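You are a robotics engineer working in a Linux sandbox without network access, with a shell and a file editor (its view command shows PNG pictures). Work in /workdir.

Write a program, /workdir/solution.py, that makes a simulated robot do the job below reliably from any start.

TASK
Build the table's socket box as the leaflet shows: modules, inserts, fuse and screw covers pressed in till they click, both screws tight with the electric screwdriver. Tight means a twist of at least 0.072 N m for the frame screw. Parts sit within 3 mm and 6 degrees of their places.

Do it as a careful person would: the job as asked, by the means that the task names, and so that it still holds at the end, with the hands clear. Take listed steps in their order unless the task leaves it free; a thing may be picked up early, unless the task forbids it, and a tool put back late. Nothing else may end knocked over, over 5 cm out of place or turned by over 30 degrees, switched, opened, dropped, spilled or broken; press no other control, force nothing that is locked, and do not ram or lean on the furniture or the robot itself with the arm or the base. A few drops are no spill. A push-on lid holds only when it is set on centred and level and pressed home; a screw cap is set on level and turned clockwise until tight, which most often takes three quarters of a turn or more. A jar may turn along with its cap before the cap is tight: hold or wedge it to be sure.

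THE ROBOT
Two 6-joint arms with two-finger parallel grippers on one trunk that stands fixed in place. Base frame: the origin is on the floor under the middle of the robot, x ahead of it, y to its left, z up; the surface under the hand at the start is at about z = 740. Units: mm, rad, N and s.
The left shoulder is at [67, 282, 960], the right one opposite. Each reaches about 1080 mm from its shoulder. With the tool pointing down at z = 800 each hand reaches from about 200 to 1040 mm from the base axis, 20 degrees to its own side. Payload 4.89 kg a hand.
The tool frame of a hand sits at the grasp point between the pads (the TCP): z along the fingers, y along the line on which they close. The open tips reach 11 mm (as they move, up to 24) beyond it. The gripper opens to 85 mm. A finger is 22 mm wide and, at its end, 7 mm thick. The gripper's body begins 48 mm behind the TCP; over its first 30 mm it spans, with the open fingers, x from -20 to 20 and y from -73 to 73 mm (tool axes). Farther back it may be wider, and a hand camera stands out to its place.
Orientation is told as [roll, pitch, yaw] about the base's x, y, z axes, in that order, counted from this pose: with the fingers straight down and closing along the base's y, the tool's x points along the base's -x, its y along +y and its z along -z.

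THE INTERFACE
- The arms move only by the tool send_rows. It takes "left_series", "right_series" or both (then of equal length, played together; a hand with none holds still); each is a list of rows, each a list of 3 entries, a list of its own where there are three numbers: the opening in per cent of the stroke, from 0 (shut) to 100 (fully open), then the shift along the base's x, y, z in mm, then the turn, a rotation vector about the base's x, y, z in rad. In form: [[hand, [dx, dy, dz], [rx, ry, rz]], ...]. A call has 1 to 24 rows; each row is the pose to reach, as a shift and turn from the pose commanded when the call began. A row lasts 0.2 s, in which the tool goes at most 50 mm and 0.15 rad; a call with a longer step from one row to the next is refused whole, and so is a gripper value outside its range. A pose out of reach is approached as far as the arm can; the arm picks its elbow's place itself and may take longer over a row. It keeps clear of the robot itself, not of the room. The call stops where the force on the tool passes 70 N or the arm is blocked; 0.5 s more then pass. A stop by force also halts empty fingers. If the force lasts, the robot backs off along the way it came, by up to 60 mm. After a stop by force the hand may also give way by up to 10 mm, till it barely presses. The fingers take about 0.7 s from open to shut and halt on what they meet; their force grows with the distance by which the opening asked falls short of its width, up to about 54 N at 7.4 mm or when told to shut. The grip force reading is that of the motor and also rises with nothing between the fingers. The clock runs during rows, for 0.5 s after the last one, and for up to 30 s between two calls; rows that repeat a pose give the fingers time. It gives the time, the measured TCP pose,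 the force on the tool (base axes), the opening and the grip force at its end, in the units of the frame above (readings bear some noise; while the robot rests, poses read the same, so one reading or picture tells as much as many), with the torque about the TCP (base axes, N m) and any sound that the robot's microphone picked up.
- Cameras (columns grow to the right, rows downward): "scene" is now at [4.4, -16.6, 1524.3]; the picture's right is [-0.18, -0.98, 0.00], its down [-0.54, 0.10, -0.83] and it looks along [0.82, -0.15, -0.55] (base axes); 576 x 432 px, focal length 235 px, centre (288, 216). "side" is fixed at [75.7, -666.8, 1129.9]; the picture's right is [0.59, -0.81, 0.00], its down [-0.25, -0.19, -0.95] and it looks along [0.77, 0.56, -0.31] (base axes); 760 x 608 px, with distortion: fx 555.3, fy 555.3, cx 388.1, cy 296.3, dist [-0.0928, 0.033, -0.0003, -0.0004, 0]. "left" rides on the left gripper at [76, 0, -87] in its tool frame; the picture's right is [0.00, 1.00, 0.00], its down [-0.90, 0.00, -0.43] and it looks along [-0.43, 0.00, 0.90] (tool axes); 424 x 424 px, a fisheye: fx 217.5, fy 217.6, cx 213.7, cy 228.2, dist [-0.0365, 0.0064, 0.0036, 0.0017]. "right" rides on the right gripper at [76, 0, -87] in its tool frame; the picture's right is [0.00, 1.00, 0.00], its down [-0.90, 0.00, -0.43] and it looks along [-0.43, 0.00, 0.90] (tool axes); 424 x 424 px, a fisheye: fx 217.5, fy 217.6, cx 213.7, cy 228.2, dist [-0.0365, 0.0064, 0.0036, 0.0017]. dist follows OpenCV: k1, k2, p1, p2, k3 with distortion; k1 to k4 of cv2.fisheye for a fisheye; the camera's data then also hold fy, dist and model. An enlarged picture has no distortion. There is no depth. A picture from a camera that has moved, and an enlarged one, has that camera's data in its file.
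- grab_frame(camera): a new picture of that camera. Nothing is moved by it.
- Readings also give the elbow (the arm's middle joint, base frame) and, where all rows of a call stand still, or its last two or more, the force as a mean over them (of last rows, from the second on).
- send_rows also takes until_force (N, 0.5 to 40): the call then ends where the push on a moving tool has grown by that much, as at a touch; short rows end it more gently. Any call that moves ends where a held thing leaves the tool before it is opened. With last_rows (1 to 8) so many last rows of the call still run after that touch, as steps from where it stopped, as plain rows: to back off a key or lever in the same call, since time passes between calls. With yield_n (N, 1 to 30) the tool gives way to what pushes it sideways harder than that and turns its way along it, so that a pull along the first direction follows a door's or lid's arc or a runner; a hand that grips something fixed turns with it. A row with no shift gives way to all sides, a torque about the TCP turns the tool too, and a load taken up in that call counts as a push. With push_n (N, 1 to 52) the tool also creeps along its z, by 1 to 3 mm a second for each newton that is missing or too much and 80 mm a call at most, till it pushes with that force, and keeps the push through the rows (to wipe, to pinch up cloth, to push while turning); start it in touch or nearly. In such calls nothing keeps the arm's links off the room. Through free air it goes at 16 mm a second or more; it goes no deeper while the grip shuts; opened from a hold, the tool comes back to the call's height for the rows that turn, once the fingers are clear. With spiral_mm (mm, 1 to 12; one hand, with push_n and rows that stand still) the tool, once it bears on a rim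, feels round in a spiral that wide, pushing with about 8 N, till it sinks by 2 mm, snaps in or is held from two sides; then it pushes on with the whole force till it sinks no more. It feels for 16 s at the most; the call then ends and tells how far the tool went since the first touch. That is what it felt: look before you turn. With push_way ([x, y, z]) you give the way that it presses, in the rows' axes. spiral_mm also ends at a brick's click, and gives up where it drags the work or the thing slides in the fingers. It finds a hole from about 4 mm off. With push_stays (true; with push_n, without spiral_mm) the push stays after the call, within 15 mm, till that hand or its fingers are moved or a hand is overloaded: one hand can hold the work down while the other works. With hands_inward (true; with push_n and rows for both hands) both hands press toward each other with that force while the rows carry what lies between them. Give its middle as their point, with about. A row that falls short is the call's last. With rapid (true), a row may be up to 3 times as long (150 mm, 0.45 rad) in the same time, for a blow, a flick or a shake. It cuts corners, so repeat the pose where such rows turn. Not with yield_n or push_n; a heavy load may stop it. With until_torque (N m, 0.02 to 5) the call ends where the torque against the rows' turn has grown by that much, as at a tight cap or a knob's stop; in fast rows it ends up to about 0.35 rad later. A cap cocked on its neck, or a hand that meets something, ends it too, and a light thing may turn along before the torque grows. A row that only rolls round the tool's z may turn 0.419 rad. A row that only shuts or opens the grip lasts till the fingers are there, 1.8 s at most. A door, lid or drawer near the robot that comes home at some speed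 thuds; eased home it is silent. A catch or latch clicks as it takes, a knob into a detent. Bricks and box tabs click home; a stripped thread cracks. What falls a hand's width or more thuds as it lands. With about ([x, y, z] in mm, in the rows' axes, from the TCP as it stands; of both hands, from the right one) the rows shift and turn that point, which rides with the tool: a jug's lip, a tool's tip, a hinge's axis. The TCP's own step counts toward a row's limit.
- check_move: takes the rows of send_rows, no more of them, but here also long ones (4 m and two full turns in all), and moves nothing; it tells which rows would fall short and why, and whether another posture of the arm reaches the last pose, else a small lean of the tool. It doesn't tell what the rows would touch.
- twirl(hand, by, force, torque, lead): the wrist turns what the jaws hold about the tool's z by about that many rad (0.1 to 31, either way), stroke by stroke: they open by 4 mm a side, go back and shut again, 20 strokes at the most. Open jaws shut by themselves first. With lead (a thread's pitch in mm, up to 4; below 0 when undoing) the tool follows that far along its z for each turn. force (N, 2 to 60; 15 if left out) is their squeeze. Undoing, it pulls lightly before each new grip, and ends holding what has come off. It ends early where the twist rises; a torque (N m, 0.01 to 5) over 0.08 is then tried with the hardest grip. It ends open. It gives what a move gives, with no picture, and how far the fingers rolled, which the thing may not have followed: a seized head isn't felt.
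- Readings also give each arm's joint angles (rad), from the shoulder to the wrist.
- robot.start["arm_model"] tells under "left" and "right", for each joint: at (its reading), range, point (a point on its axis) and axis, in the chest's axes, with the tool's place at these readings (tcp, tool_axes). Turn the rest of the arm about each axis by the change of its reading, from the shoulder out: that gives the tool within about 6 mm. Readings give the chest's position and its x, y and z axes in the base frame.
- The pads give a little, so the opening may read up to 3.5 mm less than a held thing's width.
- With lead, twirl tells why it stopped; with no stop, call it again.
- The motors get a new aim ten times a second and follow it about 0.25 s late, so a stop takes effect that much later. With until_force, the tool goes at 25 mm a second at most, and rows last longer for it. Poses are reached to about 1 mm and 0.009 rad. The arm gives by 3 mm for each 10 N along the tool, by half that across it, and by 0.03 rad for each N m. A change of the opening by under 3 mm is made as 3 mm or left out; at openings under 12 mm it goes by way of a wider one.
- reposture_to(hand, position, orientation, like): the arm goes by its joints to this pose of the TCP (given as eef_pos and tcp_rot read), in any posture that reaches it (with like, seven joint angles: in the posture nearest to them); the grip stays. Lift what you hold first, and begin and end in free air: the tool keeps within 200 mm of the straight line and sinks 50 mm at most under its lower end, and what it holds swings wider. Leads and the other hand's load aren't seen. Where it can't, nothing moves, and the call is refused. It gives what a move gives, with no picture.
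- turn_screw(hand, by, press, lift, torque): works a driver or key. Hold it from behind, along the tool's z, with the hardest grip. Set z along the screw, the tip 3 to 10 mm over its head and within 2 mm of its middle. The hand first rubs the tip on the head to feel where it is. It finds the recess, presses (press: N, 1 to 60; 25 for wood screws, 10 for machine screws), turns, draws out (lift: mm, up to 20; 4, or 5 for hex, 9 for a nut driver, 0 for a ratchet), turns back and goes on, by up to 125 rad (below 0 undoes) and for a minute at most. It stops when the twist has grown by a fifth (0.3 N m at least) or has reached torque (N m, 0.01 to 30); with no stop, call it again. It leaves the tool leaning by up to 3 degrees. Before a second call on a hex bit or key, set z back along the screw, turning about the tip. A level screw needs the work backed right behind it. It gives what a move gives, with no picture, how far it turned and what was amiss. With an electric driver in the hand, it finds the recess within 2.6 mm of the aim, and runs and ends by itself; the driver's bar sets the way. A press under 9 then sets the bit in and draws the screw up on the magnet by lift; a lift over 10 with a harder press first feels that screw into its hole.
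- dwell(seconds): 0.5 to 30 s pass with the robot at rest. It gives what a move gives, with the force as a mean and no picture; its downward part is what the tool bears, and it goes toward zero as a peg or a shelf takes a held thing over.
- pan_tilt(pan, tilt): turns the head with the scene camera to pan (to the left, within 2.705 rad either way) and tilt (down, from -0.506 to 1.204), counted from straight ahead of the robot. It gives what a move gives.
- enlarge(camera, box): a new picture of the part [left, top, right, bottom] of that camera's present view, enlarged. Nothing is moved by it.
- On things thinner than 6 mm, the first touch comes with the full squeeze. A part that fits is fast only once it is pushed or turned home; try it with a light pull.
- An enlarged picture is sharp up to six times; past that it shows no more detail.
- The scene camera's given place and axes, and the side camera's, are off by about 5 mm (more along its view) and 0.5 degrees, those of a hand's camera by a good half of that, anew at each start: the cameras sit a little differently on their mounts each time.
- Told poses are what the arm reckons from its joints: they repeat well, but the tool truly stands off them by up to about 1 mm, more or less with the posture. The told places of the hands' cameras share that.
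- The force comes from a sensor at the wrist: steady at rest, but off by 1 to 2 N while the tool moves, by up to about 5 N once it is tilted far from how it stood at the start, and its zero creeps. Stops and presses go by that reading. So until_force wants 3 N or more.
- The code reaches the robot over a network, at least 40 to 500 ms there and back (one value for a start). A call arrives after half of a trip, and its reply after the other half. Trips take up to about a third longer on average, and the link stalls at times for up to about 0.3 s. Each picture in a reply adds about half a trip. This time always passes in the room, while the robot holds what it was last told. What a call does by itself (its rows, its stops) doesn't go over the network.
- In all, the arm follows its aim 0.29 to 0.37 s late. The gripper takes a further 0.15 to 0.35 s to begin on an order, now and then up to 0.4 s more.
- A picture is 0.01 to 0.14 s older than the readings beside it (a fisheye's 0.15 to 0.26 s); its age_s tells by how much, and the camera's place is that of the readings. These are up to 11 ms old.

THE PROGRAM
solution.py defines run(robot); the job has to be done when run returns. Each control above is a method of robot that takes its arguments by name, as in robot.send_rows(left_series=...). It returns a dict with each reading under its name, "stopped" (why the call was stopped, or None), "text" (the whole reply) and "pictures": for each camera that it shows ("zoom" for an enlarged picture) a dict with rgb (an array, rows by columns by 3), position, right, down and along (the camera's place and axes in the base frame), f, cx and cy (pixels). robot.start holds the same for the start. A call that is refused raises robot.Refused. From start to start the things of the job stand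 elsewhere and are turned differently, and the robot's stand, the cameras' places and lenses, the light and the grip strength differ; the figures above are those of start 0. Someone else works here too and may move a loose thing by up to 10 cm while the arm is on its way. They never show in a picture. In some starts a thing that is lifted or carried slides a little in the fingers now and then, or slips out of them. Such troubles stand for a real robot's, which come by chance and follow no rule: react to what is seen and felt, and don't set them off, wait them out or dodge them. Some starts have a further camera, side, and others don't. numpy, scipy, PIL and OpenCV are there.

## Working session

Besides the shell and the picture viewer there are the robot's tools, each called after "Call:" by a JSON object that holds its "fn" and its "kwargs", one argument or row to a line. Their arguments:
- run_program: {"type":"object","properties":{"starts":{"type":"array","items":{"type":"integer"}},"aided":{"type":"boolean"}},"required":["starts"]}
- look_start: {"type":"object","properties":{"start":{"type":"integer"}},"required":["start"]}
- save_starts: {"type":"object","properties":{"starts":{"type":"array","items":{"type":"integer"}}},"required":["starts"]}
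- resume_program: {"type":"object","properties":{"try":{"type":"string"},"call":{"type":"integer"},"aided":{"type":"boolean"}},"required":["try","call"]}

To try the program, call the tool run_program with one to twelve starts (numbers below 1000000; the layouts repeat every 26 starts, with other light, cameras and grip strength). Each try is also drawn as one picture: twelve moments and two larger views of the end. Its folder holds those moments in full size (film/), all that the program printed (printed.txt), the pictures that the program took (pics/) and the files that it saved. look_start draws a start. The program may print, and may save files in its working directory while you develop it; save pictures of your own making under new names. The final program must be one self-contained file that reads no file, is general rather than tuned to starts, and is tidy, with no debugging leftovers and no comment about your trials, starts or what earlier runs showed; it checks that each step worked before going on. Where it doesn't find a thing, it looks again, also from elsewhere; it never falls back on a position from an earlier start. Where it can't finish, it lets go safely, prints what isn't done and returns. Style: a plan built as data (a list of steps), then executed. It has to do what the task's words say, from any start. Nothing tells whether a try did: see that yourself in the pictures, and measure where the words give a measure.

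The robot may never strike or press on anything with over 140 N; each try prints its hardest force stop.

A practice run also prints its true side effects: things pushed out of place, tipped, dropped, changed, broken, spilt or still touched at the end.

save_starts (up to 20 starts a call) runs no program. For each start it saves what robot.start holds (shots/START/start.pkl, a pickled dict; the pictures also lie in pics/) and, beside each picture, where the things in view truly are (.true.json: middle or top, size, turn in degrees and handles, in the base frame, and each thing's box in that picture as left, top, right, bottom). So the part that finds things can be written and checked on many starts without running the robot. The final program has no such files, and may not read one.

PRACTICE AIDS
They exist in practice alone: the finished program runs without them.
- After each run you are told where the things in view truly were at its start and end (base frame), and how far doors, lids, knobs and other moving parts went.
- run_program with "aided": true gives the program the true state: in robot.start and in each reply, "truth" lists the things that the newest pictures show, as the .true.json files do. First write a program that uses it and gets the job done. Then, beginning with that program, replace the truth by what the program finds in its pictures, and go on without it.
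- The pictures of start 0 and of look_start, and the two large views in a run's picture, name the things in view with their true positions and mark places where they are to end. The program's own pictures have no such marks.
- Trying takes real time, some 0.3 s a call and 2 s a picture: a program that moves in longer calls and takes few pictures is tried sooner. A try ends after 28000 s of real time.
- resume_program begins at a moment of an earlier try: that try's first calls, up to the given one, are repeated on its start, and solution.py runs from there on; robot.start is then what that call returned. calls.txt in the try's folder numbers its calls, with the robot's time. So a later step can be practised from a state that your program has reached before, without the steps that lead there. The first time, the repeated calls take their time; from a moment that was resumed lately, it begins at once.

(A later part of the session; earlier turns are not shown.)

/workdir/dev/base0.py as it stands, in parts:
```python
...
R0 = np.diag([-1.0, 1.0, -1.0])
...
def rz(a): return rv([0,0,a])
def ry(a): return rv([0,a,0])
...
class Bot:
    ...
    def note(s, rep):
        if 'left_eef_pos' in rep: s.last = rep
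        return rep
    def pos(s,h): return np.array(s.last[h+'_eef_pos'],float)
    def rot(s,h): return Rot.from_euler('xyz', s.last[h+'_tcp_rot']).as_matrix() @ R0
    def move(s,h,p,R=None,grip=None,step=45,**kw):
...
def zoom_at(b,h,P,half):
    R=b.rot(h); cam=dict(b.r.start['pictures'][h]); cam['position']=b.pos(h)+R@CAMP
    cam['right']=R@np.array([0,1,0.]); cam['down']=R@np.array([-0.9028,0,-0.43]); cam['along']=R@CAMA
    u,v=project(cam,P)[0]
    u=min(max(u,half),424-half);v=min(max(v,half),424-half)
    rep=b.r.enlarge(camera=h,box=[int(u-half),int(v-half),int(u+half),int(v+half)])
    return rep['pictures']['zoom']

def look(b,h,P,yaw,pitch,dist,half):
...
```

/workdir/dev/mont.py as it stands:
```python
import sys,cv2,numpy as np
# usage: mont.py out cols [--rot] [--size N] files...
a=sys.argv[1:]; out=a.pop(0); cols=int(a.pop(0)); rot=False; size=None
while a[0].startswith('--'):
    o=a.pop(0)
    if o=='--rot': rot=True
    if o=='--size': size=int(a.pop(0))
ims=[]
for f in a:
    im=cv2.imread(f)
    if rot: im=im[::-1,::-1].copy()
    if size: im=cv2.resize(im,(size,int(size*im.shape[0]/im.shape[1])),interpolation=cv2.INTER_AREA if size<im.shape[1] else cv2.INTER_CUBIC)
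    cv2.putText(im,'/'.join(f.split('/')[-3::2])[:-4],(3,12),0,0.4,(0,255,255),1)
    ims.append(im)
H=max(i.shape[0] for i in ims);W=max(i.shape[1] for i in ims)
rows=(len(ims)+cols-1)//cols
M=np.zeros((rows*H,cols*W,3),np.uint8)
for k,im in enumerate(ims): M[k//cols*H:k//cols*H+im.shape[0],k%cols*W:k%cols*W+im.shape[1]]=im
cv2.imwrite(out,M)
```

View /workdir/pics/m.png

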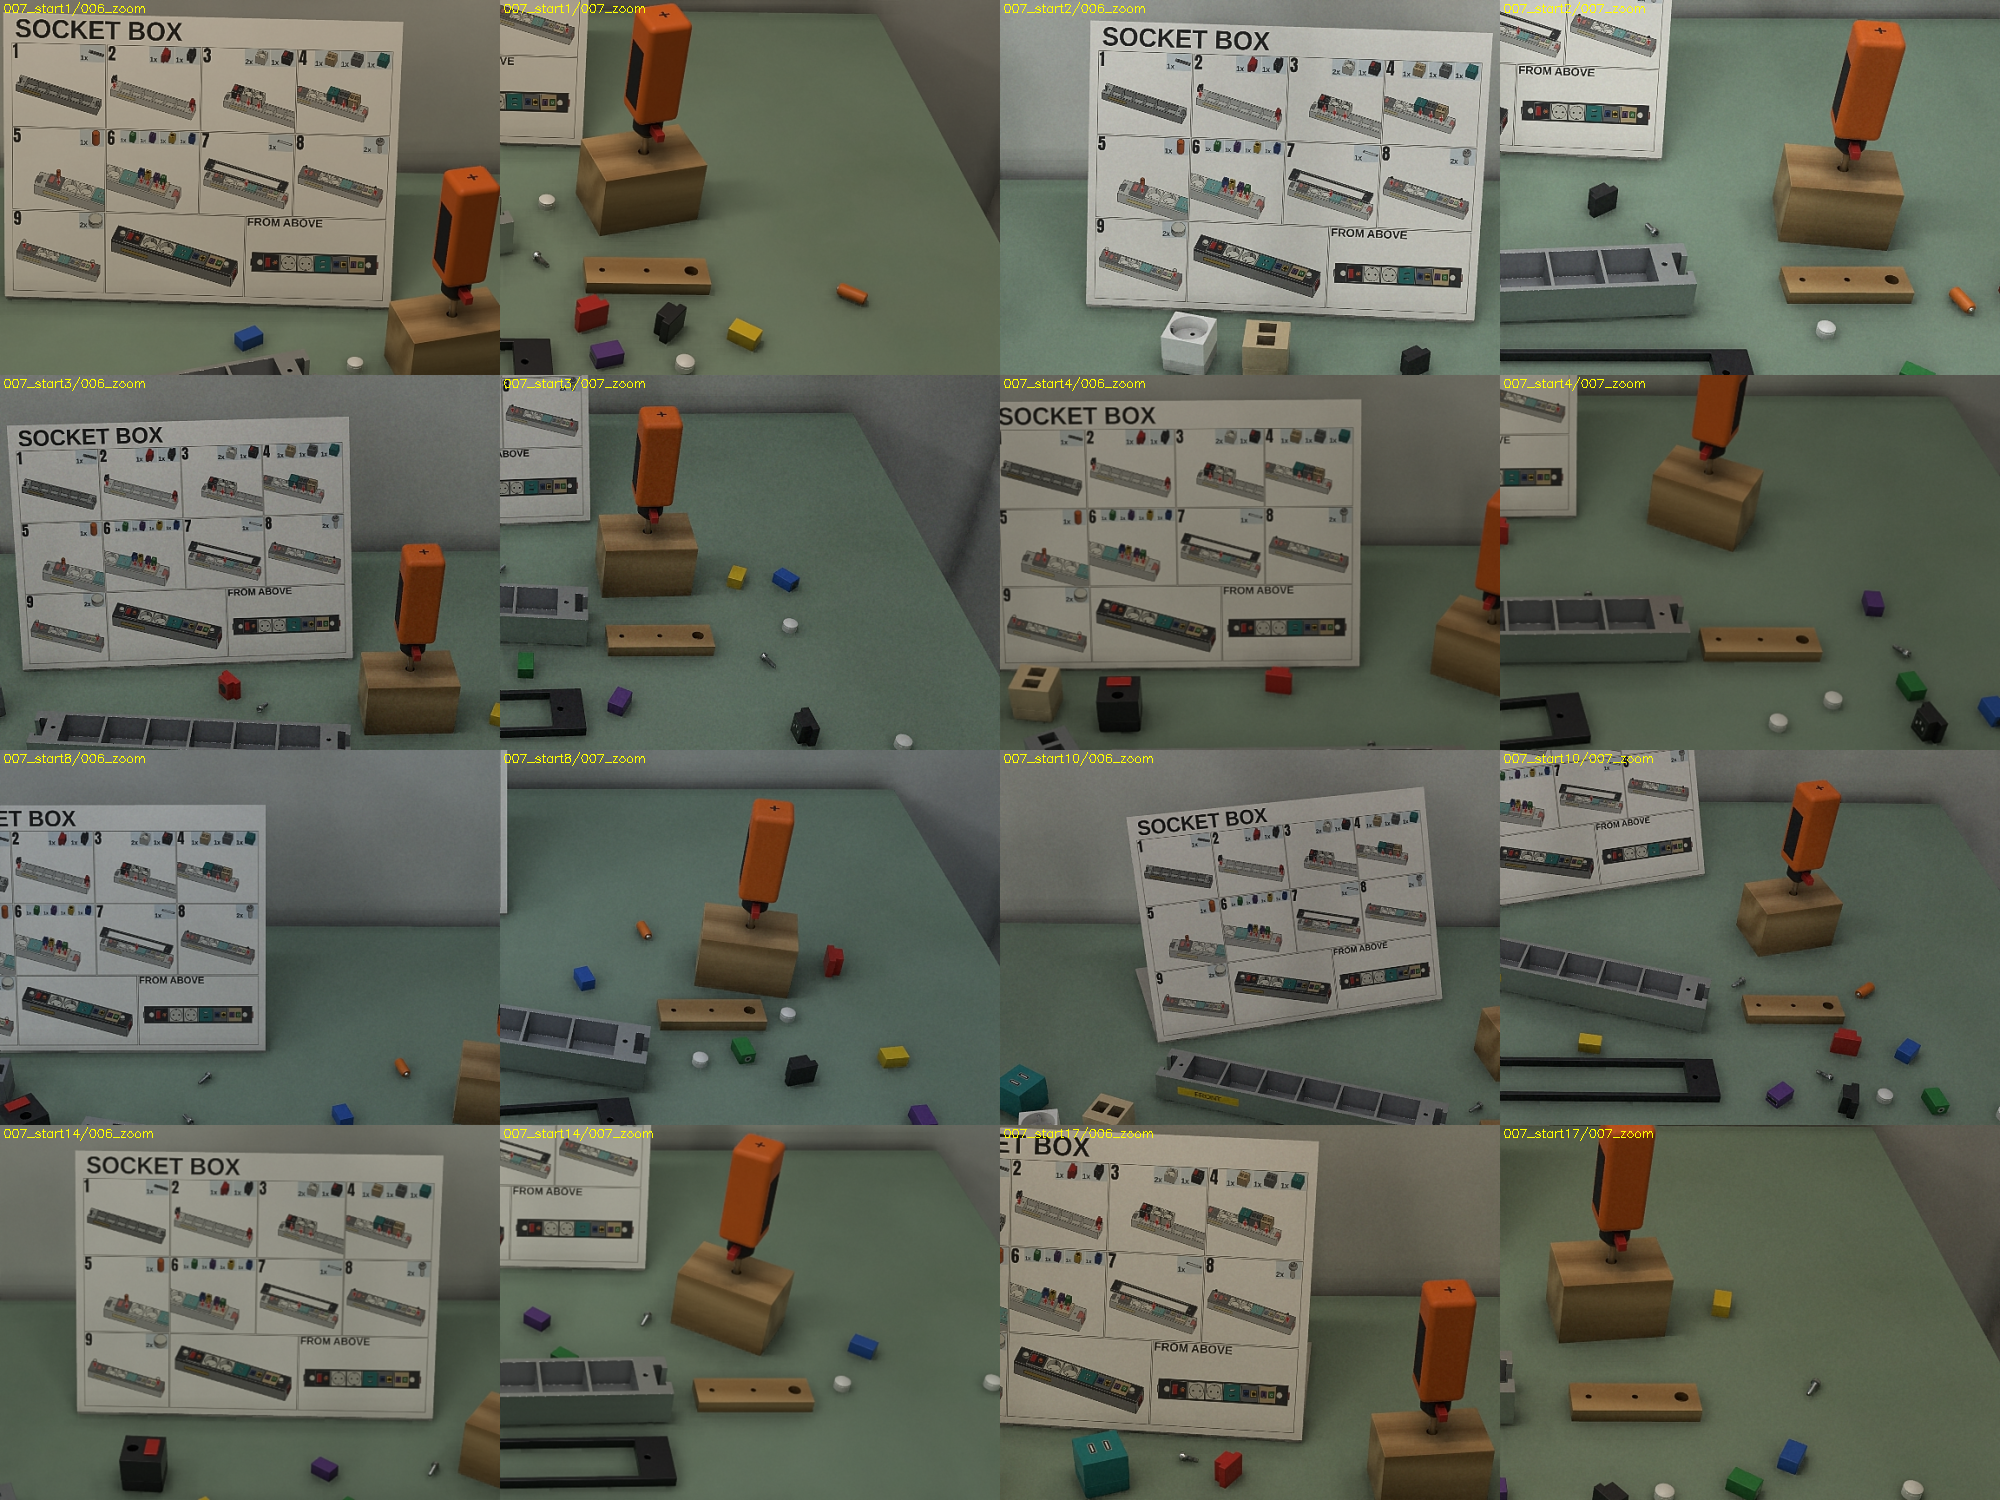

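```bash
cd /workdir; cat > dev/geo.py <<'EOF'
import json,numpy as np,cv2
def cam(f):
    c=json.load(open(f[:-4]+'.json'))
    for k in ('position','right','down','along'): c[k]=np.array(c[k])
    c['rgb']=cv2.imread(f)[:,:,::-1].copy()
    return c
def ray(c,u,v): return c['along']+c['right']*(u-c['cx'])/c['f']+c['down']*(v-c['cy'])/c['f']
def hit(c,u,v,z):
    d=ray(c,u,v); return c['position']+d*(z-c['position'][2])/d[2]
def tri(obs):
    A=np.zeros((3,3));b=np.zeros(3)
    for c,u,v in obs:
        d=ray(c,u,v);d=d/np.linalg.norm(d);M=np.eye(3)-np.outer(d,d);A+=M;b+=M@c['position']
    return np.linalg.solve(A,b)
def ortho(c,z,x0,y0,half,s,yaw=0):
    # top view, up = +x, left = +y
    n=int(2*half*s); g=(np.arange(n)-n/2+0.5)/s
    a,b=np.meshgrid(-g,-g,indexing='ij')
    X=x0+a*np.cos(yaw)-b*np.sin(yaw);Y=y0+a*np.sin(yaw)+b*np.cos(yaw)
    P=np.stack([X,Y,np.full_like(X,z)],-1)-c['position']
    zz=P@c['along']
    return cv2.remap(c['rgb'],(c['f']*(P@c['right'])/zz+c['cx']).astype('f4'),(c['f']*(P@c['down'])/zz+c['cy']).astype('f4'),cv2.INTER_LINEAR)
EOF
python3 - <<'EOF'
import sys; sys.path.insert(0,'dev')
from geo import *
c=cam('runs/007_start2/pics/007_zoom.png'); k=576/500
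print('hole',[hit(c,344*k,169*k,z).round() for z in (800,810)], 'corner',hit(c,275*k,238*k,740),hit(c,390*k,250*k,740))
print('top',[hit(c,380*k,31*k,z).round() for z in (940,950,960,970)])
print('block',hit(c,345*k,280*k,755),'cover',hit(c,326*k,328*k,748))
EOF
```

```text
hole [array([ 920., -391.,  800.]), array([ 907., -386.,  810.])] corner [ 887.16684572 -327.73851985  740.        ] [ 869.39086205 -435.17131016  740.        ]
top [array([ 945., -401.,  940.]), array([ 928., -394.,  950.]), array([ 912., -387.,  960.]), array([ 896., -380.,  970.])]
block [ 811.25718652 -373.18836365  755.        ] cover [ 756.52534705 -343.38121383  748.        ]
```

```bash
cd /workdir; cat > dev/e4.py <<'EOF'
def run(robot):
    b=Bot(robot)
    b.move('left',[600,450,1020])
    b.move('right',[700,-380,1080],R0)
    look(b,'right',[912,-387,955],0,0.1,190,45)
    look(b,'right',[912,-387,955],0,-0.3,190,45)
    b.move('right',[750,-380,1080],R0)
    look(b,'right',[912,-387,880],0,-0.9,280,75)
    zoom_at(b,'right',[912,-387,825],40)
    look(b,'right',[912,-387,880],0.9,-0.9,280,75)
    zoom_at(b,'right',[912,-387,825],40)
    b.move('right',[700,-450,950])
    look(b,'right',[811,-373,755],0,0.1,190,80)
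    look(b,'right',[811,-373,755],0,-0.5,190,80)
    look(b,'right',[756,-343,745],0,0.3,150,36)
    look(b,'right',[756,-343,745],0,-0.9,150,36)
    look(b,'right',[652,-146,745],-2.3,-0.6,150,36)
    look(b,'right',[652,-146,745],0.8,-0.6,150,36)
EOF
cat dev/base0.py dev/e4.py > solution.py
```

```text
(no output)
```

Call:
{"fn": "run_program", "kwargs": {
  "starts": [2],
  "aided": true
}}

```text
start 2: the program ran to its end; ended at 35 s after 26 calls; force stops 0; side effects: none; picture: runs/008_start2/film.png
truly, at the start (base frame, mm): socket box housing middle [809.0, -59.0, 760.0], turned -87.0 degrees; power inlet middle [946.0, -172.0, 753.0], turned 34.0 degrees; cable grommet middle [816.0, -545.0, 753.0], turned 95.0 degrees; trim frame middle [710.0, -100.0, 745.0], turned -90.0 degrees; switch module middle [726.0, 185.0, 763.0], turned -118.0 degrees; mains module middle [962.0, 56.0, 762.0], turned -17.0 degrees; mains module middle [793.0, 338.0, 762.0], turned 81.0 degrees; charger module middle [1004.0, 316.0, 762.0], turned -125.0 degrees; grey jack carrier middle [800.0, 234.0, 762.0], turned 92.0 degrees; beige jack carrier middle [952.0, -23.0, 762.0], turned -5.0 degrees; blue network insert middle [658.0, -595.0, 747.0], turned -86.0 degrees; yellow network insert middle [652.0, -146.0, 747.0], turned 46.0 degrees; purple video insert middle [653.0, -259.0, 747.0], turned 77.0 degrees; green audio insert middle [707.0, -419.0, 747.0], turned 54.0 degrees; fuse carrier middle [805.0, -494.0, 746.0], turned -163.0 degrees; frame screw middle [645.0, -45.0, 744.0], turned 137.0 degrees
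truly, at the end (base frame, mm): socket box housing middle [809.0, -59.0, 760.0], turned -87.0 degrees; power inlet middle [946.0, -172.0, 753.0], turned 34.0 degrees; cable grommet middle [816.0, -545.0, 753.0], turned 95.0 degrees; trim frame middle [710.0, -100.0, 745.0], turned -90.0 degrees; switch module middle [726.0, 185.0, 763.0], turned -118.0 degrees; mains module middle [962.0, 56.0, 762.0], turned -17.0 degrees; mains module middle [793.0, 338.0, 762.0], turned 81.0 degrees; charger module middle [1004.0, 316.0, 762.0], turned -125.0 degrees; grey jack carrier middle [800.0, 234.0, 762.0], turned 92.0 degrees; beige jack carrier middle [952.0, -23.0, 762.0], turned -5.0 degrees; blue network insert middle [658.0, -595.0, 747.0], turned -86.0 degrees; yellow network insert middle [652.0, -146.0, 747.0], turned 46.0 degrees; purple video insert middle [653.0, -259.0, 747.0], turned 77.0 degrees; green audio insert middle [707.0, -419.0, 747.0], turned 54.0 degrees; fuse carrier middle [805.0, -494.0, 746.0], turned -163.0 degrees; frame screw middle [645.0, -45.0, 744.0], turned 137.0 degrees
```

```bash
cd /workdir; python3 dev/mont.py pics/m.png 4 --rot $(ls runs/008_start2/pics/*zoom.png)
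```

```text
(no output)
```

View /workdir/pics/m.png

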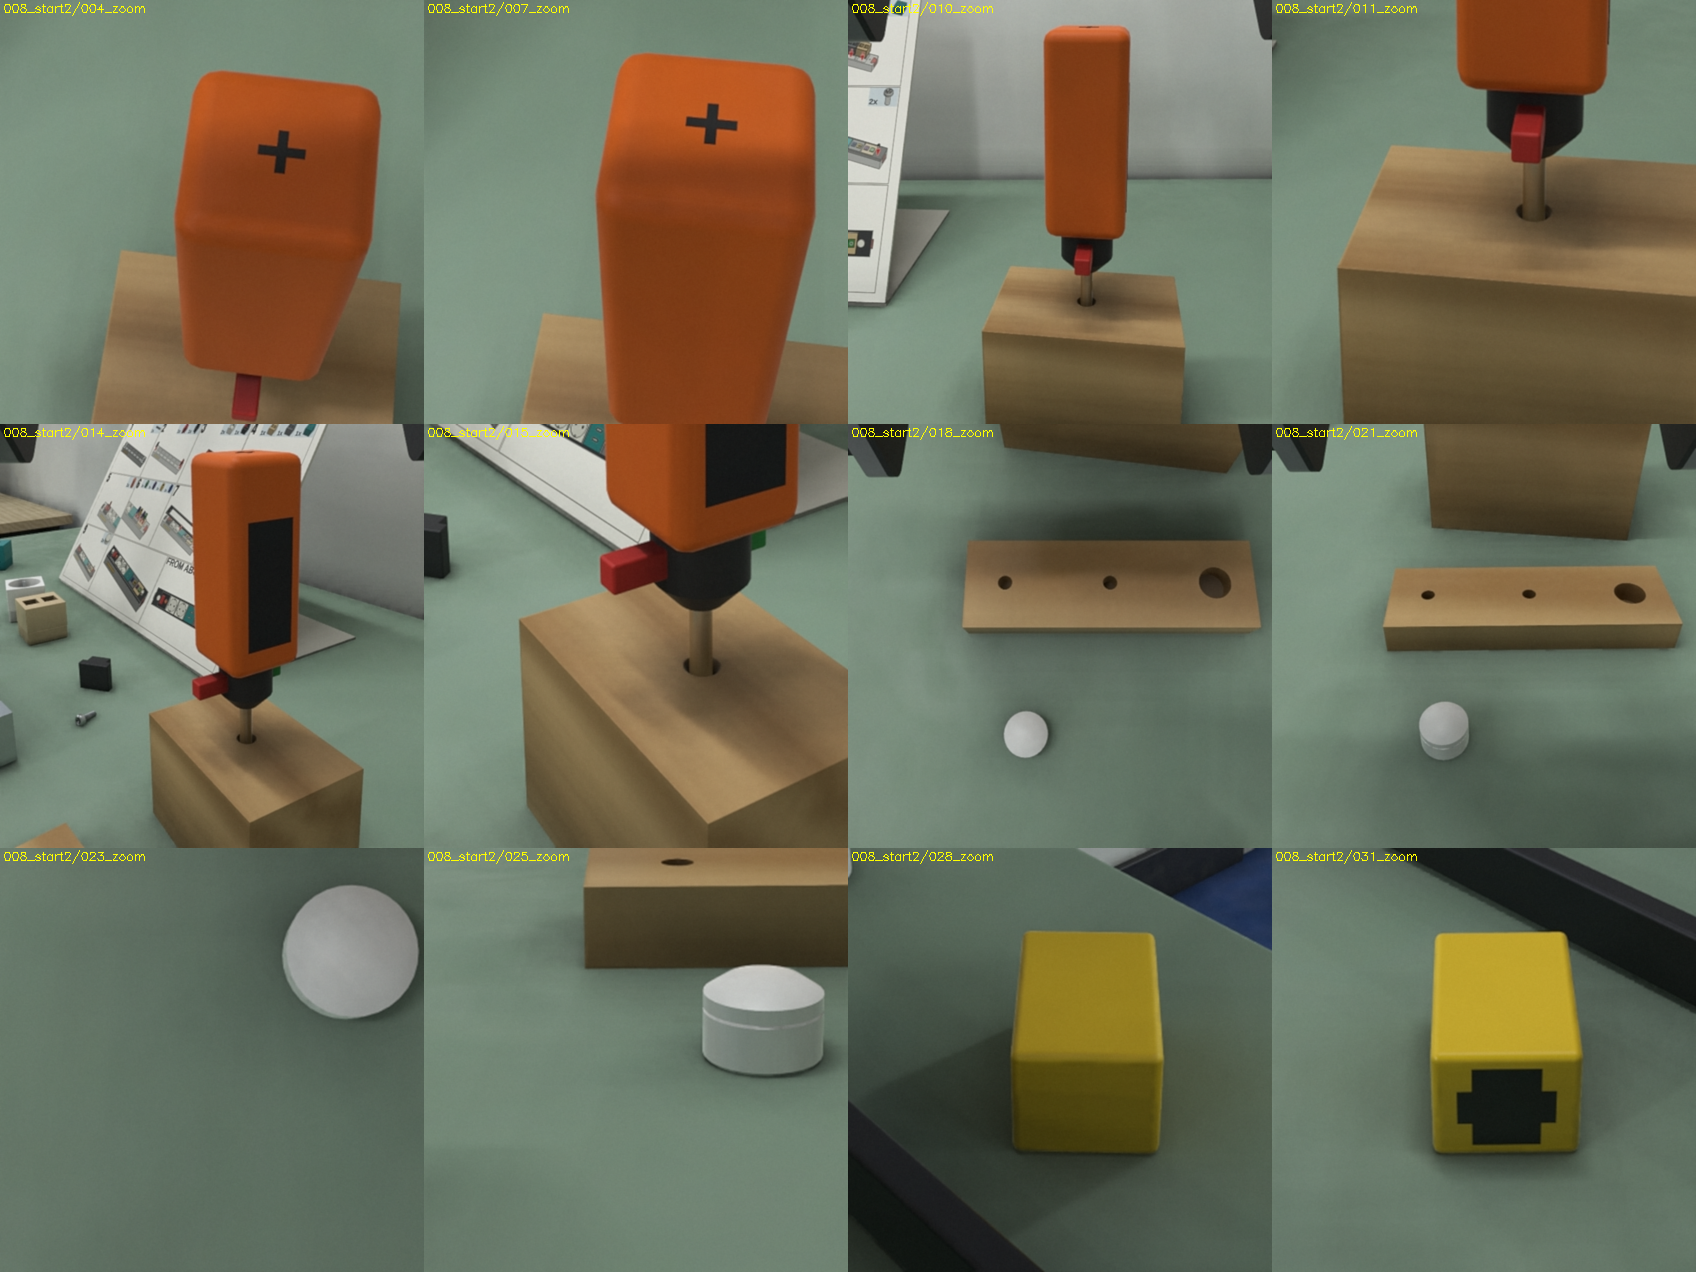

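```bash
cd /workdir; cat > dev/t1.py <<'EOF'
import sys; sys.path.insert(0,'dev')
from geo import *
def grid(im,half,s,step=5):
    im=im.copy(); n=im.shape[0]
    for k in np.arange(-int(half/step)*step,half,step):
        p=int(round(n/2+k*s))
        cv2.line(im,(p,0),(p,8),(255,255,0),1); cv2.line(im,(0,p),(8,p),(255,255,0),1)
    return im
def edges(im,s,line,axis,thr=6):
    g=cv2.GaussianBlur(im.astype('f4'),(0,0),1.5)
    n=im.shape[0]; p=int(n/2+line*s)
    prof=g[p-4:p+5].mean(0) if axis==0 else g[:,p-4:p+5].mean(1)
    d=np.linalg.norm(np.gradient(prof,axis=0),axis=1)*s/10
    return [round((i-n/2+.5)/s,2) for i in range(2,n-2) if d[i]>thr/3 and d[i]==d[max(0,i-4):i+5].max()]
P='runs/006_start2/pics/%03d_zoom.png'
out=[]
a=np.radians(-87); u=np.array([np.cos(a),np.sin(a)])
for name,k,z,ctr,yaw,lines in [('hend',6,780,np.array([809,-59])+u*160,3,[(0,0),(12,0),(-20,0),(10,1),(-25,1),(16.5,1),(-3,1)]),('hmid',10,780,np.array([809,-59])+u*100,3,[(0,0),(-20,1)]),
   ('frame',21,751,[710,-260],0,[(0,0),(-25,1),(-3,1)]),('switch',33,784,[726,185],-28,[(0,0),(11,1),(-10,1)]),('grey',37,784,[800,234],2,[(0,0),(10,1)]),('mains',42,784,[962,56],73,[(0,0),(0,1)]),('charger',47,784,[1004,316],-35,[(8,0),(0,1)]),('beige',51,784,[952,-23],85,[(0,0),(10,1)])]:
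    im=ortho(cam(P%k),z,ctr[0],ctr[1],35,14,np.radians(yaw))
    for l,ax in lines: print(name,'row' if ax==0 else 'col',l,edges(im,14,l,ax))
    out.append(cv2.resize(grid(im,35,14),(490,490)))
M=np.vstack([np.hstack(out[:4]),np.hstack(out[4:])]); cv2.imwrite('pics/m.png',M[:,:,::-1])
EOF
python3 dev/t1.py | sed 's/np.float64//g'
```

```text
hend row 0 [-11.82, -11.39, -4.89, -1.96, 0.25, 0.61, 7.25, 13.54, 18.89, 20.11, 21.11]
hend row 12 [-11.68, -11.25, 7.32, 13.46, 14.18, 16.11, 21.54]
hend row -20 [-11.75, 21.25, 24.18]
hend col 10 [-27.75, -15.32, -13.32, 12.61, 13.18, 15.18, 27.54]
hend col -25 [-27.32, -22.32, -18.82, 19.68, 22.96, 27.96]
hend col 16.5 [-27.82, -11.11, -10.46, -8.89, 8.89, 10.18, 15.04, 27.46]
hend col -3 [-27.54, -2.54, 0.54, 2.68, 27.68]
hmid row 0 [-34.75, -33.39, -32.68, -31.75, -0.68, -0.25, 2.61, 9.25]
hmid col -20 [-27.18, -22.18, -18.25, 20.18, 22.96, 27.89]
frame row 0 [-11.82, -11.32, -6.39, -5.89, -5.39, -4.18, -3.11, -2.39, 0.18, 0.68, 20.11, 20.54, 21.54, 22.61, 23.32]
frame col -25 [-27.11, -23.04, -22.61, -22.18, -20.39, 22.04, 23.25, 23.82, 27.89]
frame col -3 [-27.25, -3.39, -2.46, -1.46, 2.96, 3.39, 3.89, 26.68, 27.11, 27.75]
switch row 0 [-22.04, -17.32, -4.18, -3.75, -2.82, 4.75, 5.32, 6.32, 17.61, 18.32, 18.82, 23.04, 24.04, 24.46]
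switch col 11 [-21.39, -6.39, -5.39, -3.39, 7.46, 22.54, 23.46, 28.04, 29.96]
switch col -10 [-21.39, -13.04, 12.11, 12.75, 13.11, 13.82, 22.54, 23.04, 23.39, 23.75, 28.04, 29.89]
grey row 0 [-22.25, -18.11, -17.32, -16.18, -2.46, 3.25, 16.61, 17.68, 18.82, 22.82]
grey col 10 [-21.75, -9.18, -8.18, -7.32, -4.82, -0.39, 9.75, 23.25, 28.32, 28.82, 29.39, 32.18, 32.75]
mains row 0 [-23.39, -22.32, -20.18, -16.68, -2.96, 1.04, 7.39, 8.11, 9.25, 10.04, 18.96, 19.89, 22.11]
mains col 0 [-21.89, -18.89, -17.96, -16.54, -13.75, -0.82, 3.39, 13.25, 13.89, 16.61, 18.89, 19.96, 20.68, 23.54]
charger row 8 [-22.46, -7.82, -5.96, 5.46, 7.46, 7.96, 22.46, 32.46]
charger col 0 [-21.68, -9.89, -9.39, -7.68, -6.04, -4.25, -3.82, 5.46, 5.96, 7.68, 9.32, 11.11, 11.54, 22.89, 23.32, 28.04, 29.46]
beige row 0 [-24.39, -20.11, -9.18, -5.68, -4.54, -3.68, 0.89, 11.61, 15.39, 16.68, 20.75, 21.39]
beige col 10 [-27.61, -25.82, -22.04, -8.61, 3.89, 8.75, 9.61, 22.96]
```

View /workdir/pics/m.png

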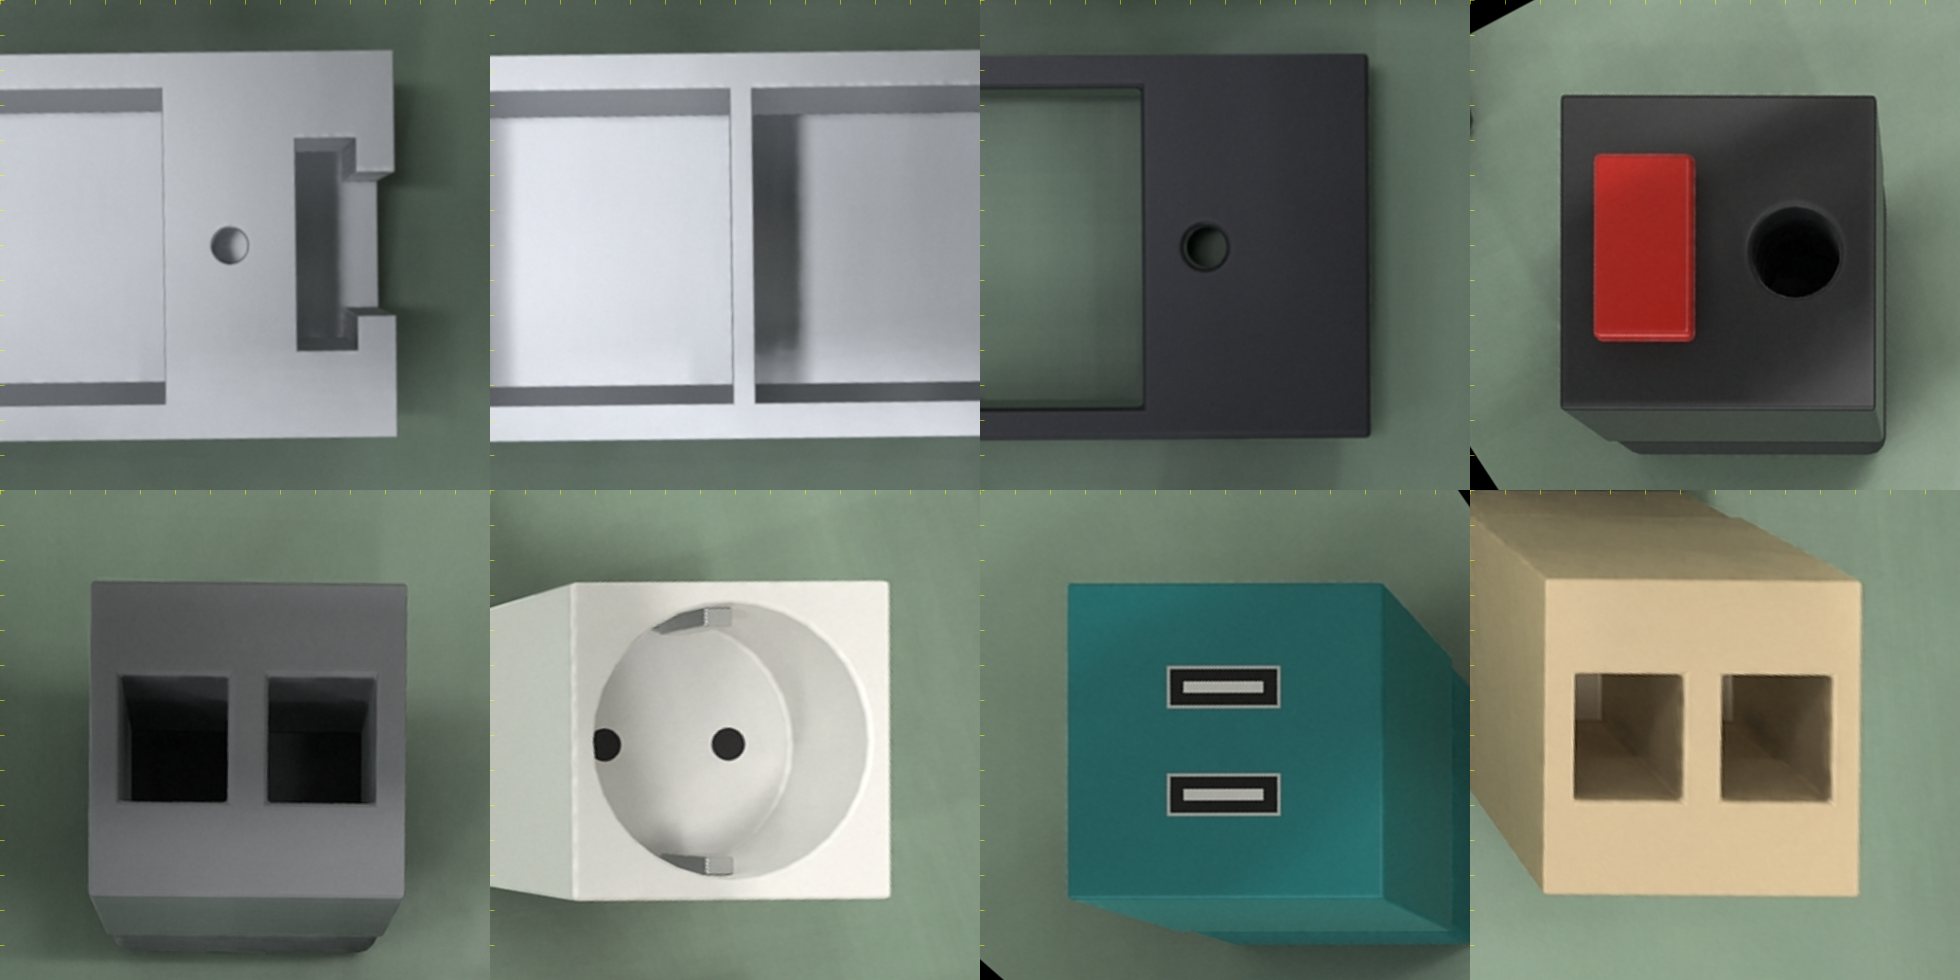

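```bash
cd /workdir; cat > dev/e5.py <<'EOF'
import json
def run(robot):
    b=Bot(robot)
    b.move('left',[650,150,1000],R0)
    b.move('right',[620,-330,1080],R0)
    R=rz(math.pi/2)@ry(-1.25)@R0
    b.move('right',[650,-190,1120],R)
    log=[]
    def shot(P,half):
        zoom_at(b,'right',P,half); log.append((b.pos('left').tolist(),b.rot('left').tolist(),b.last['left_grip_width']))
    shot([630,150,1090],95)
    shot([630,150,1030],50)
    b.move('left',[650,150,1000],rz(math.pi/2)@R0)
    shot([650,150,1090],95)
    for g in (100,60,25,0):
        b.move('left',[650,150,1000],grip=g); b.note(robot.dwell(seconds=1))
        print(g,b.last['left_grip_width'],b.last['left_finger_force'])
        shot([650,150,1030],50)
    shot([650,150,1000],36)
    b.move('left',[650,150,1000],R0)
    shot([630,150,1030],50)
    b.move('left',[650,150,1000],rz(-math.pi/2)@R0)
    shot([650,150,1090],95)
    json.dump(log,open('log.json','w'))
    for g in (0,25,60,100):
        b.move('left',[650,150,1000],grip=g); b.note(robot.dwell(seconds=1))
        print(g,b.last['left_grip_width'],b.last['left_finger_force'])
        zoom_at(b,'left',b.pos('left'),100)
    robot.grab_frame(camera='left')
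    # accuracy of small moves
    p0=b.pos('left')
    for d in (0.2,0.2,0.2,0.5,-0.2,-0.2,-0.5,1,-1,10,-10,100,-100):
        q=b.pos('left')
        r=b.note(robot.send_rows(left_series=[[100,[d*k/3,d*k/3,0],[0,0,0]] for k in (1,2,3)]))
        print(d,(b.pos('left')-q).round(2),r['left_tcp_rot'],r['clock'],r['left_wrist_force'])
EOF
cat dev/base0.py dev/e5.py > solution.py
```

```text
(no output)
```

Call:
{"fn": "run_program", "kwargs": {
  "starts": [2]
}}

```text
start 2: the program ran to its end; ended at 60 s after 50 calls; force stops 0; side effects: none; picture: runs/009_start2/film.png
truly, at the start (base frame, mm): socket box housing middle [809.0, -59.0, 760.0], turned -87.0 degrees; power inlet middle [946.0, -172.0, 753.0], turned 34.0 degrees; cable grommet middle [816.0, -545.0, 753.0], turned 95.0 degrees; trim frame middle [710.0, -100.0, 745.0], turned -90.0 degrees; switch module middle [726.0, 185.0, 763.0], turned -118.0 degrees; mains module middle [962.0, 56.0, 762.0], turned -17.0 degrees; mains module middle [793.0, 338.0, 762.0], turned 81.0 degrees; charger module middle [1004.0, 316.0, 762.0], turned -125.0 degrees; grey jack carrier middle [800.0, 234.0, 762.0], turned 92.0 degrees; beige jack carrier middle [952.0, -23.0, 762.0], turned -5.0 degrees; blue network insert middle [658.0, -595.0, 747.0], turned -86.0 degrees; yellow network insert middle [652.0, -146.0, 747.0], turned 46.0 degrees; purple video insert middle [653.0, -259.0, 747.0], turned 77.0 degrees; green audio insert middle [707.0, -419.0, 747.0], turned 54.0 degrees; fuse carrier middle [805.0, -494.0, 746.0], turned -163.0 degrees; frame screw middle [645.0, -45.0, 744.0], turned 137.0 degrees
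truly, at the end (base frame, mm): socket box housing middle [809.0, -59.0, 760.0], turned -87.0 degrees; power inlet middle [946.0, -172.0, 753.0], turned 34.0 degrees; cable grommet middle [816.0, -545.0, 753.0], turned 95.0 degrees; trim frame middle [710.0, -100.0, 745.0], turned -90.0 degrees; switch module middle [726.0, 185.0, 763.0], turned -118.0 degrees; mains module middle [962.0, 56.0, 762.0], turned -17.0 degrees; mains module middle [793.0, 338.0, 762.0], turned 81.0 degrees; charger module middle [1004.0, 316.0, 762.0], turned -125.0 degrees; grey jack carrier middle [800.0, 234.0, 762.0], turned 92.0 degrees; beige jack carrier middle [952.0, -23.0, 762.0], turned -5.0 degrees; blue network insert middle [658.0, -595.0, 747.0], turned -86.0 degrees; yellow network insert middle [652.0, -146.0, 747.0], turned 46.0 degrees; purple video insert middle [653.0, -259.0, 747.0], turned 77.0 degrees; green audio insert middle [707.0, -419.0, 747.0], turned 54.0 degrees; fuse carrier middle [805.0, -494.0, 746.0], turned -163.0 degrees; frame screw middle [645.0, -45.0, 744.0], turned 137.0 degrees
100 85.1 0.0
60 51.2 0.1
25 21.3 0.1
0 0.0 45.3
0 0.0 45.1
25 20.7 0.1
60 50.7 0.0
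100 84.8 0.0
0.2 [0. 0. 0.] [-0.002, 0.0, -1.571] 43.9 [0.0, -0.2, -0.1]
0.2 [0.  1.3 0.1] [-0.002, 0.0, -1.571] 45.2 [-0.1, -0.5, -0.1]
0.2 [ 0.  -0.1  0. ] [-0.002, 0.0, -1.571] 46.6 [-0.1, -0.4, 0.0]
0.5 [ 1.1 -0.2  0.1] [-0.002, 0.0, -1.571] 47.9 [-0.2, 0.1, 0.5]
-0.2 [0. 0. 0.] [-0.002, 0.0, -1.571] 49.2 [-0.1, 0.0, -0.1]
-0.2 [0. 0. 0.] [-0.002, 0.0, -1.571] 50.5 [-0.1, 0.0, -0.1]
-0.5 [-1.   0.2 -0.1] [-0.002, 0.0, -1.571] 51.9 [0.2, -0.1, -0.1]
1 [ 1.  -0.1  0.1] [-0.002, 0.0, -1.571] 53.2 [0.1, 0.2, 0.0]
-1 [-1.3 -0.1 -0.2] [-0.002, 0.0, -1.571] 54.5 [0.1, -0.2, 0.4]
10 [10.4  9.4  0.4] [-0.002, 0.0, -1.571] 55.8 [-0.4, -0.3, 0.3]
-10 [-10.2  -9.9  -0.6] [0.0, 0.0, -1.571] 57.2 [0.2, -0.1, 0.2]
100 [100.2 100.2   0.3] [-0.004, -0.002, -1.571] 58.5 [-0.1, -0.6, 0.4]
-100 [-100.1 -100.1    0. ] [0.0, 0.002, -1.571] 59.8 [-0.4, 0.1, 0.1]
```

```bash
cd /workdir; ls runs/009_start2; python3 dev/mont.py pics/m.png 5 --rot $(ls runs/009_start2/pics/*zoom.png) $(ls runs/009_start2/pics/*left.png | tail -1)
```

```text
calls.txt
film
film.png
log.json
pics
printed.txt
solution.py
```

View /workdir/pics/m.png

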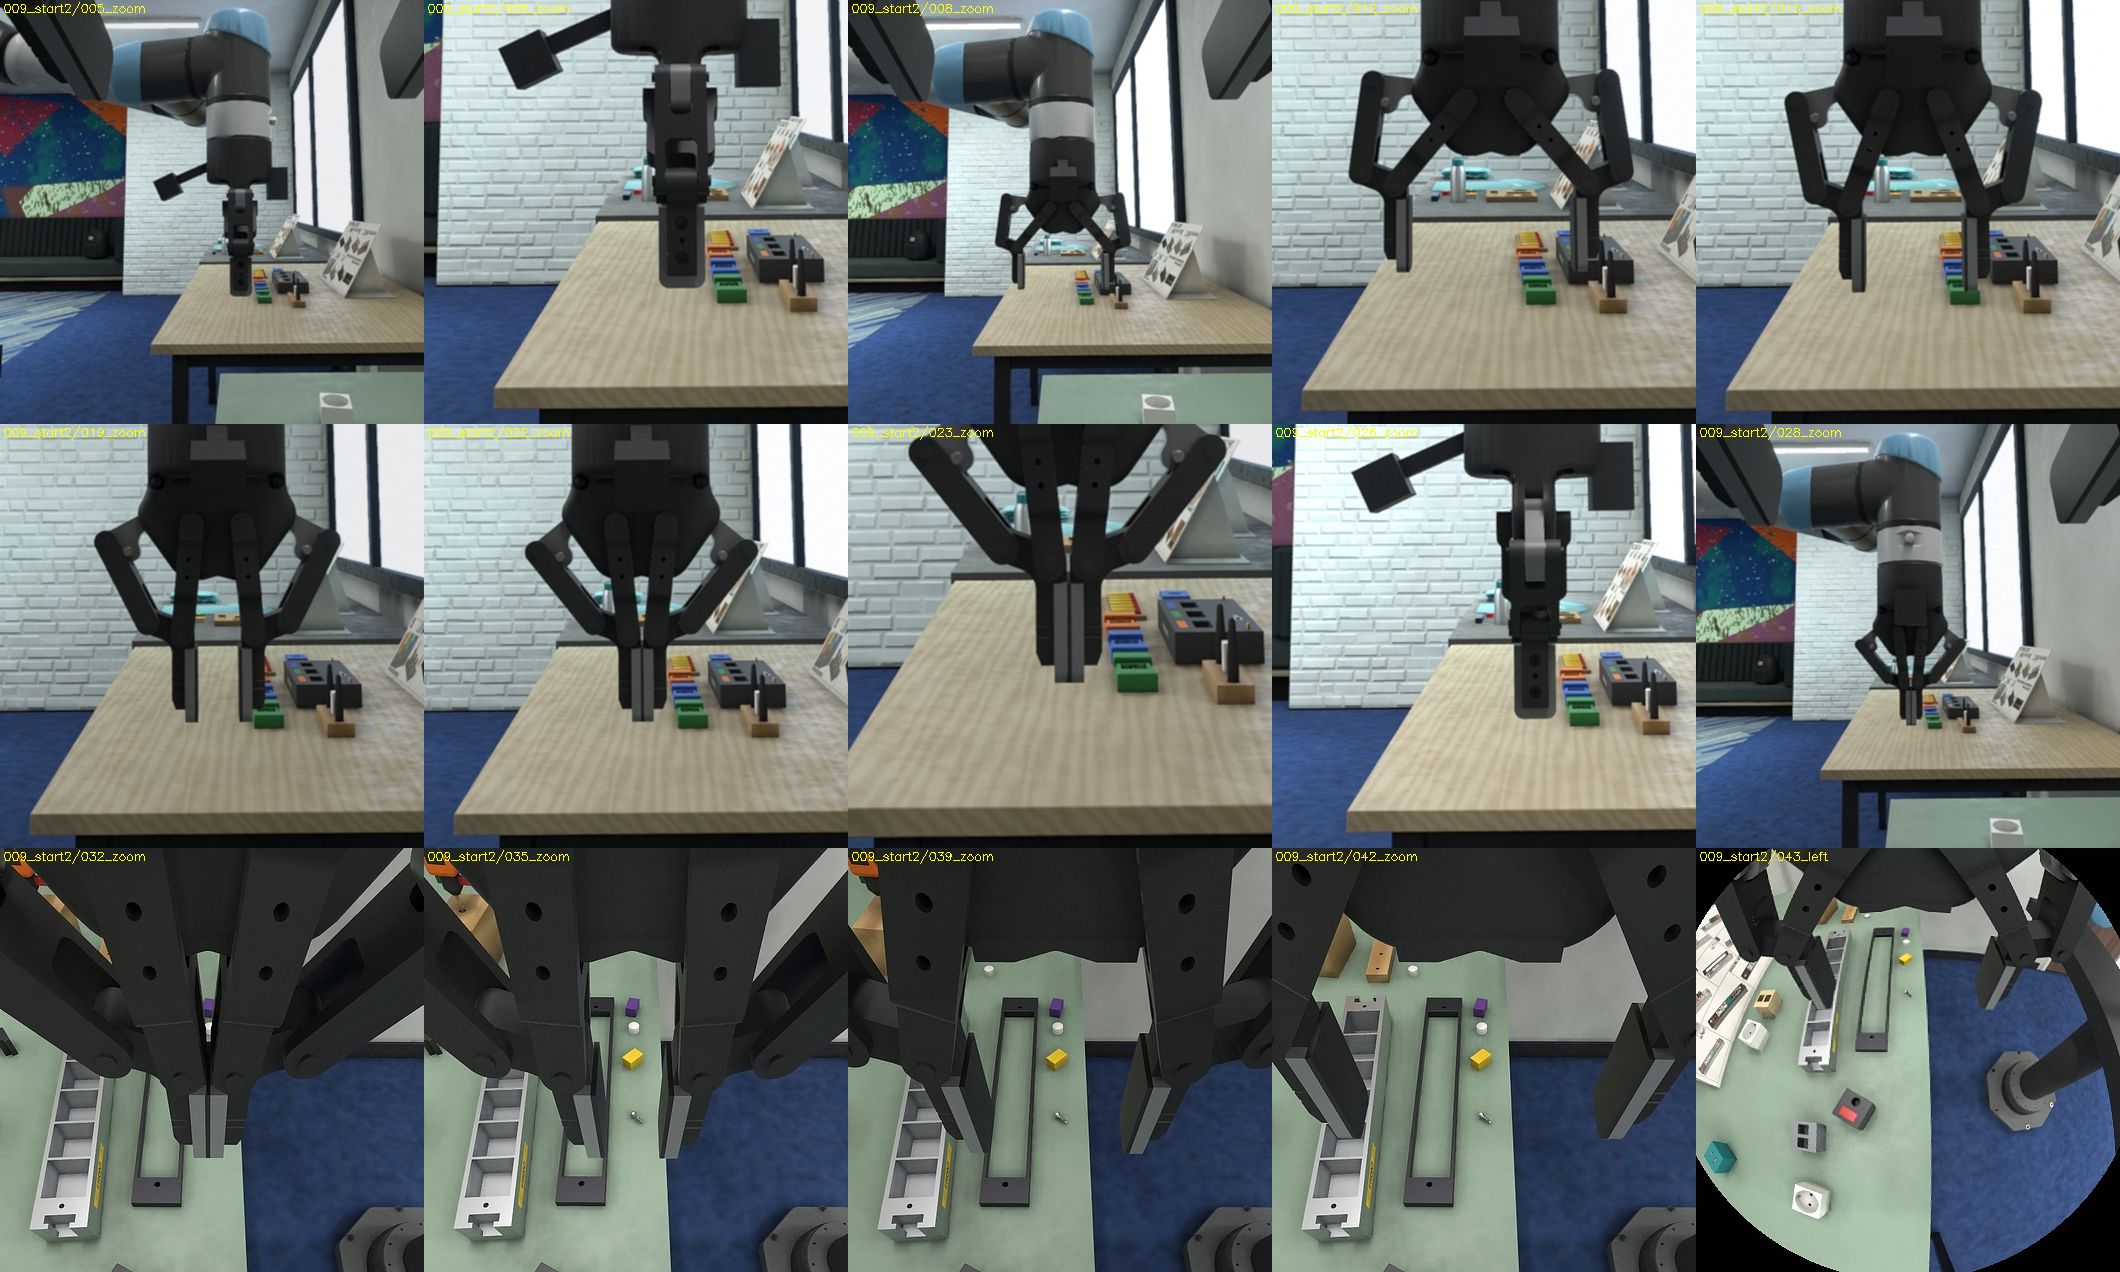

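```bash
cd /workdir; cat > dev/t2.py <<'EOF'
import sys,glob; sys.path.insert(0,'dev')
from geo import *
log=json.load(open('runs/009_start2/log.json')); F=sorted(glob.glob('runs/009_start2/pics/*zoom.png'))
def view(k,ax,half,zc,off=0,n=640,step=10):
    c=cam(F[k]); p=np.array(log[k][0]);R=np.array(log[k][1]); s=n/2/half
    g=(np.arange(n)-n/2+.5)/s; zz,aa=np.meshgrid(g+zc,g,indexing='ij')
    P=p+aa[...,None]*R[:,ax]+zz[...,None]*R[:,2]+off*R[:,1-ax]-c['position']; d=P@c['along']
    im=cv2.remap(c['rgb'],(c['f']*(P@c['right'])/d+c['cx']).astype('f4'),(c['f']*(P@c['down'])/d+c['cy']).astype('f4'),cv2.INTER_CUBIC)
    im=(255*(im/255.)**0.55).astype('u1'); ov=im.copy()
    for t in range(-400,400,step):
        u=int(n/2+t*s);v=int(n/2+(t-zc)*s)
        cv2.line(ov,(u,0),(u,n),(255,0,0) if t%(5*step)==0 else (255,255,0),1);cv2.line(ov,(0,v),(n,v),(255,0,0) if t%(5*step)==0 else (255,255,0),1)
    im=cv2.addWeighted(im,.7,ov,.3,0)
    for t in range(-400,400,2*step):
        cv2.putText(im,str(t),(int(n/2+t*s)-8,12),0,.35,(255,0,0),1);cv2.putText(im,str(t),(0,int(n/2+(t-zc)*s)+4),0,.35,(255,0,0),1)
    return im
M=np.vstack([np.hstack([view(0,0,180,-140,step=20),view(8,0,105,-45),view(3,1,90,-45)]),np.hstack([view(4,1,70,-35),view(5,1,70,-35),view(7,1,50,-15,step=5)])])
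cv2.imwrite('pics/m.png',M[:,:,::-1])
EOF
python3 dev/t2.py
```

```text
(no output)
```

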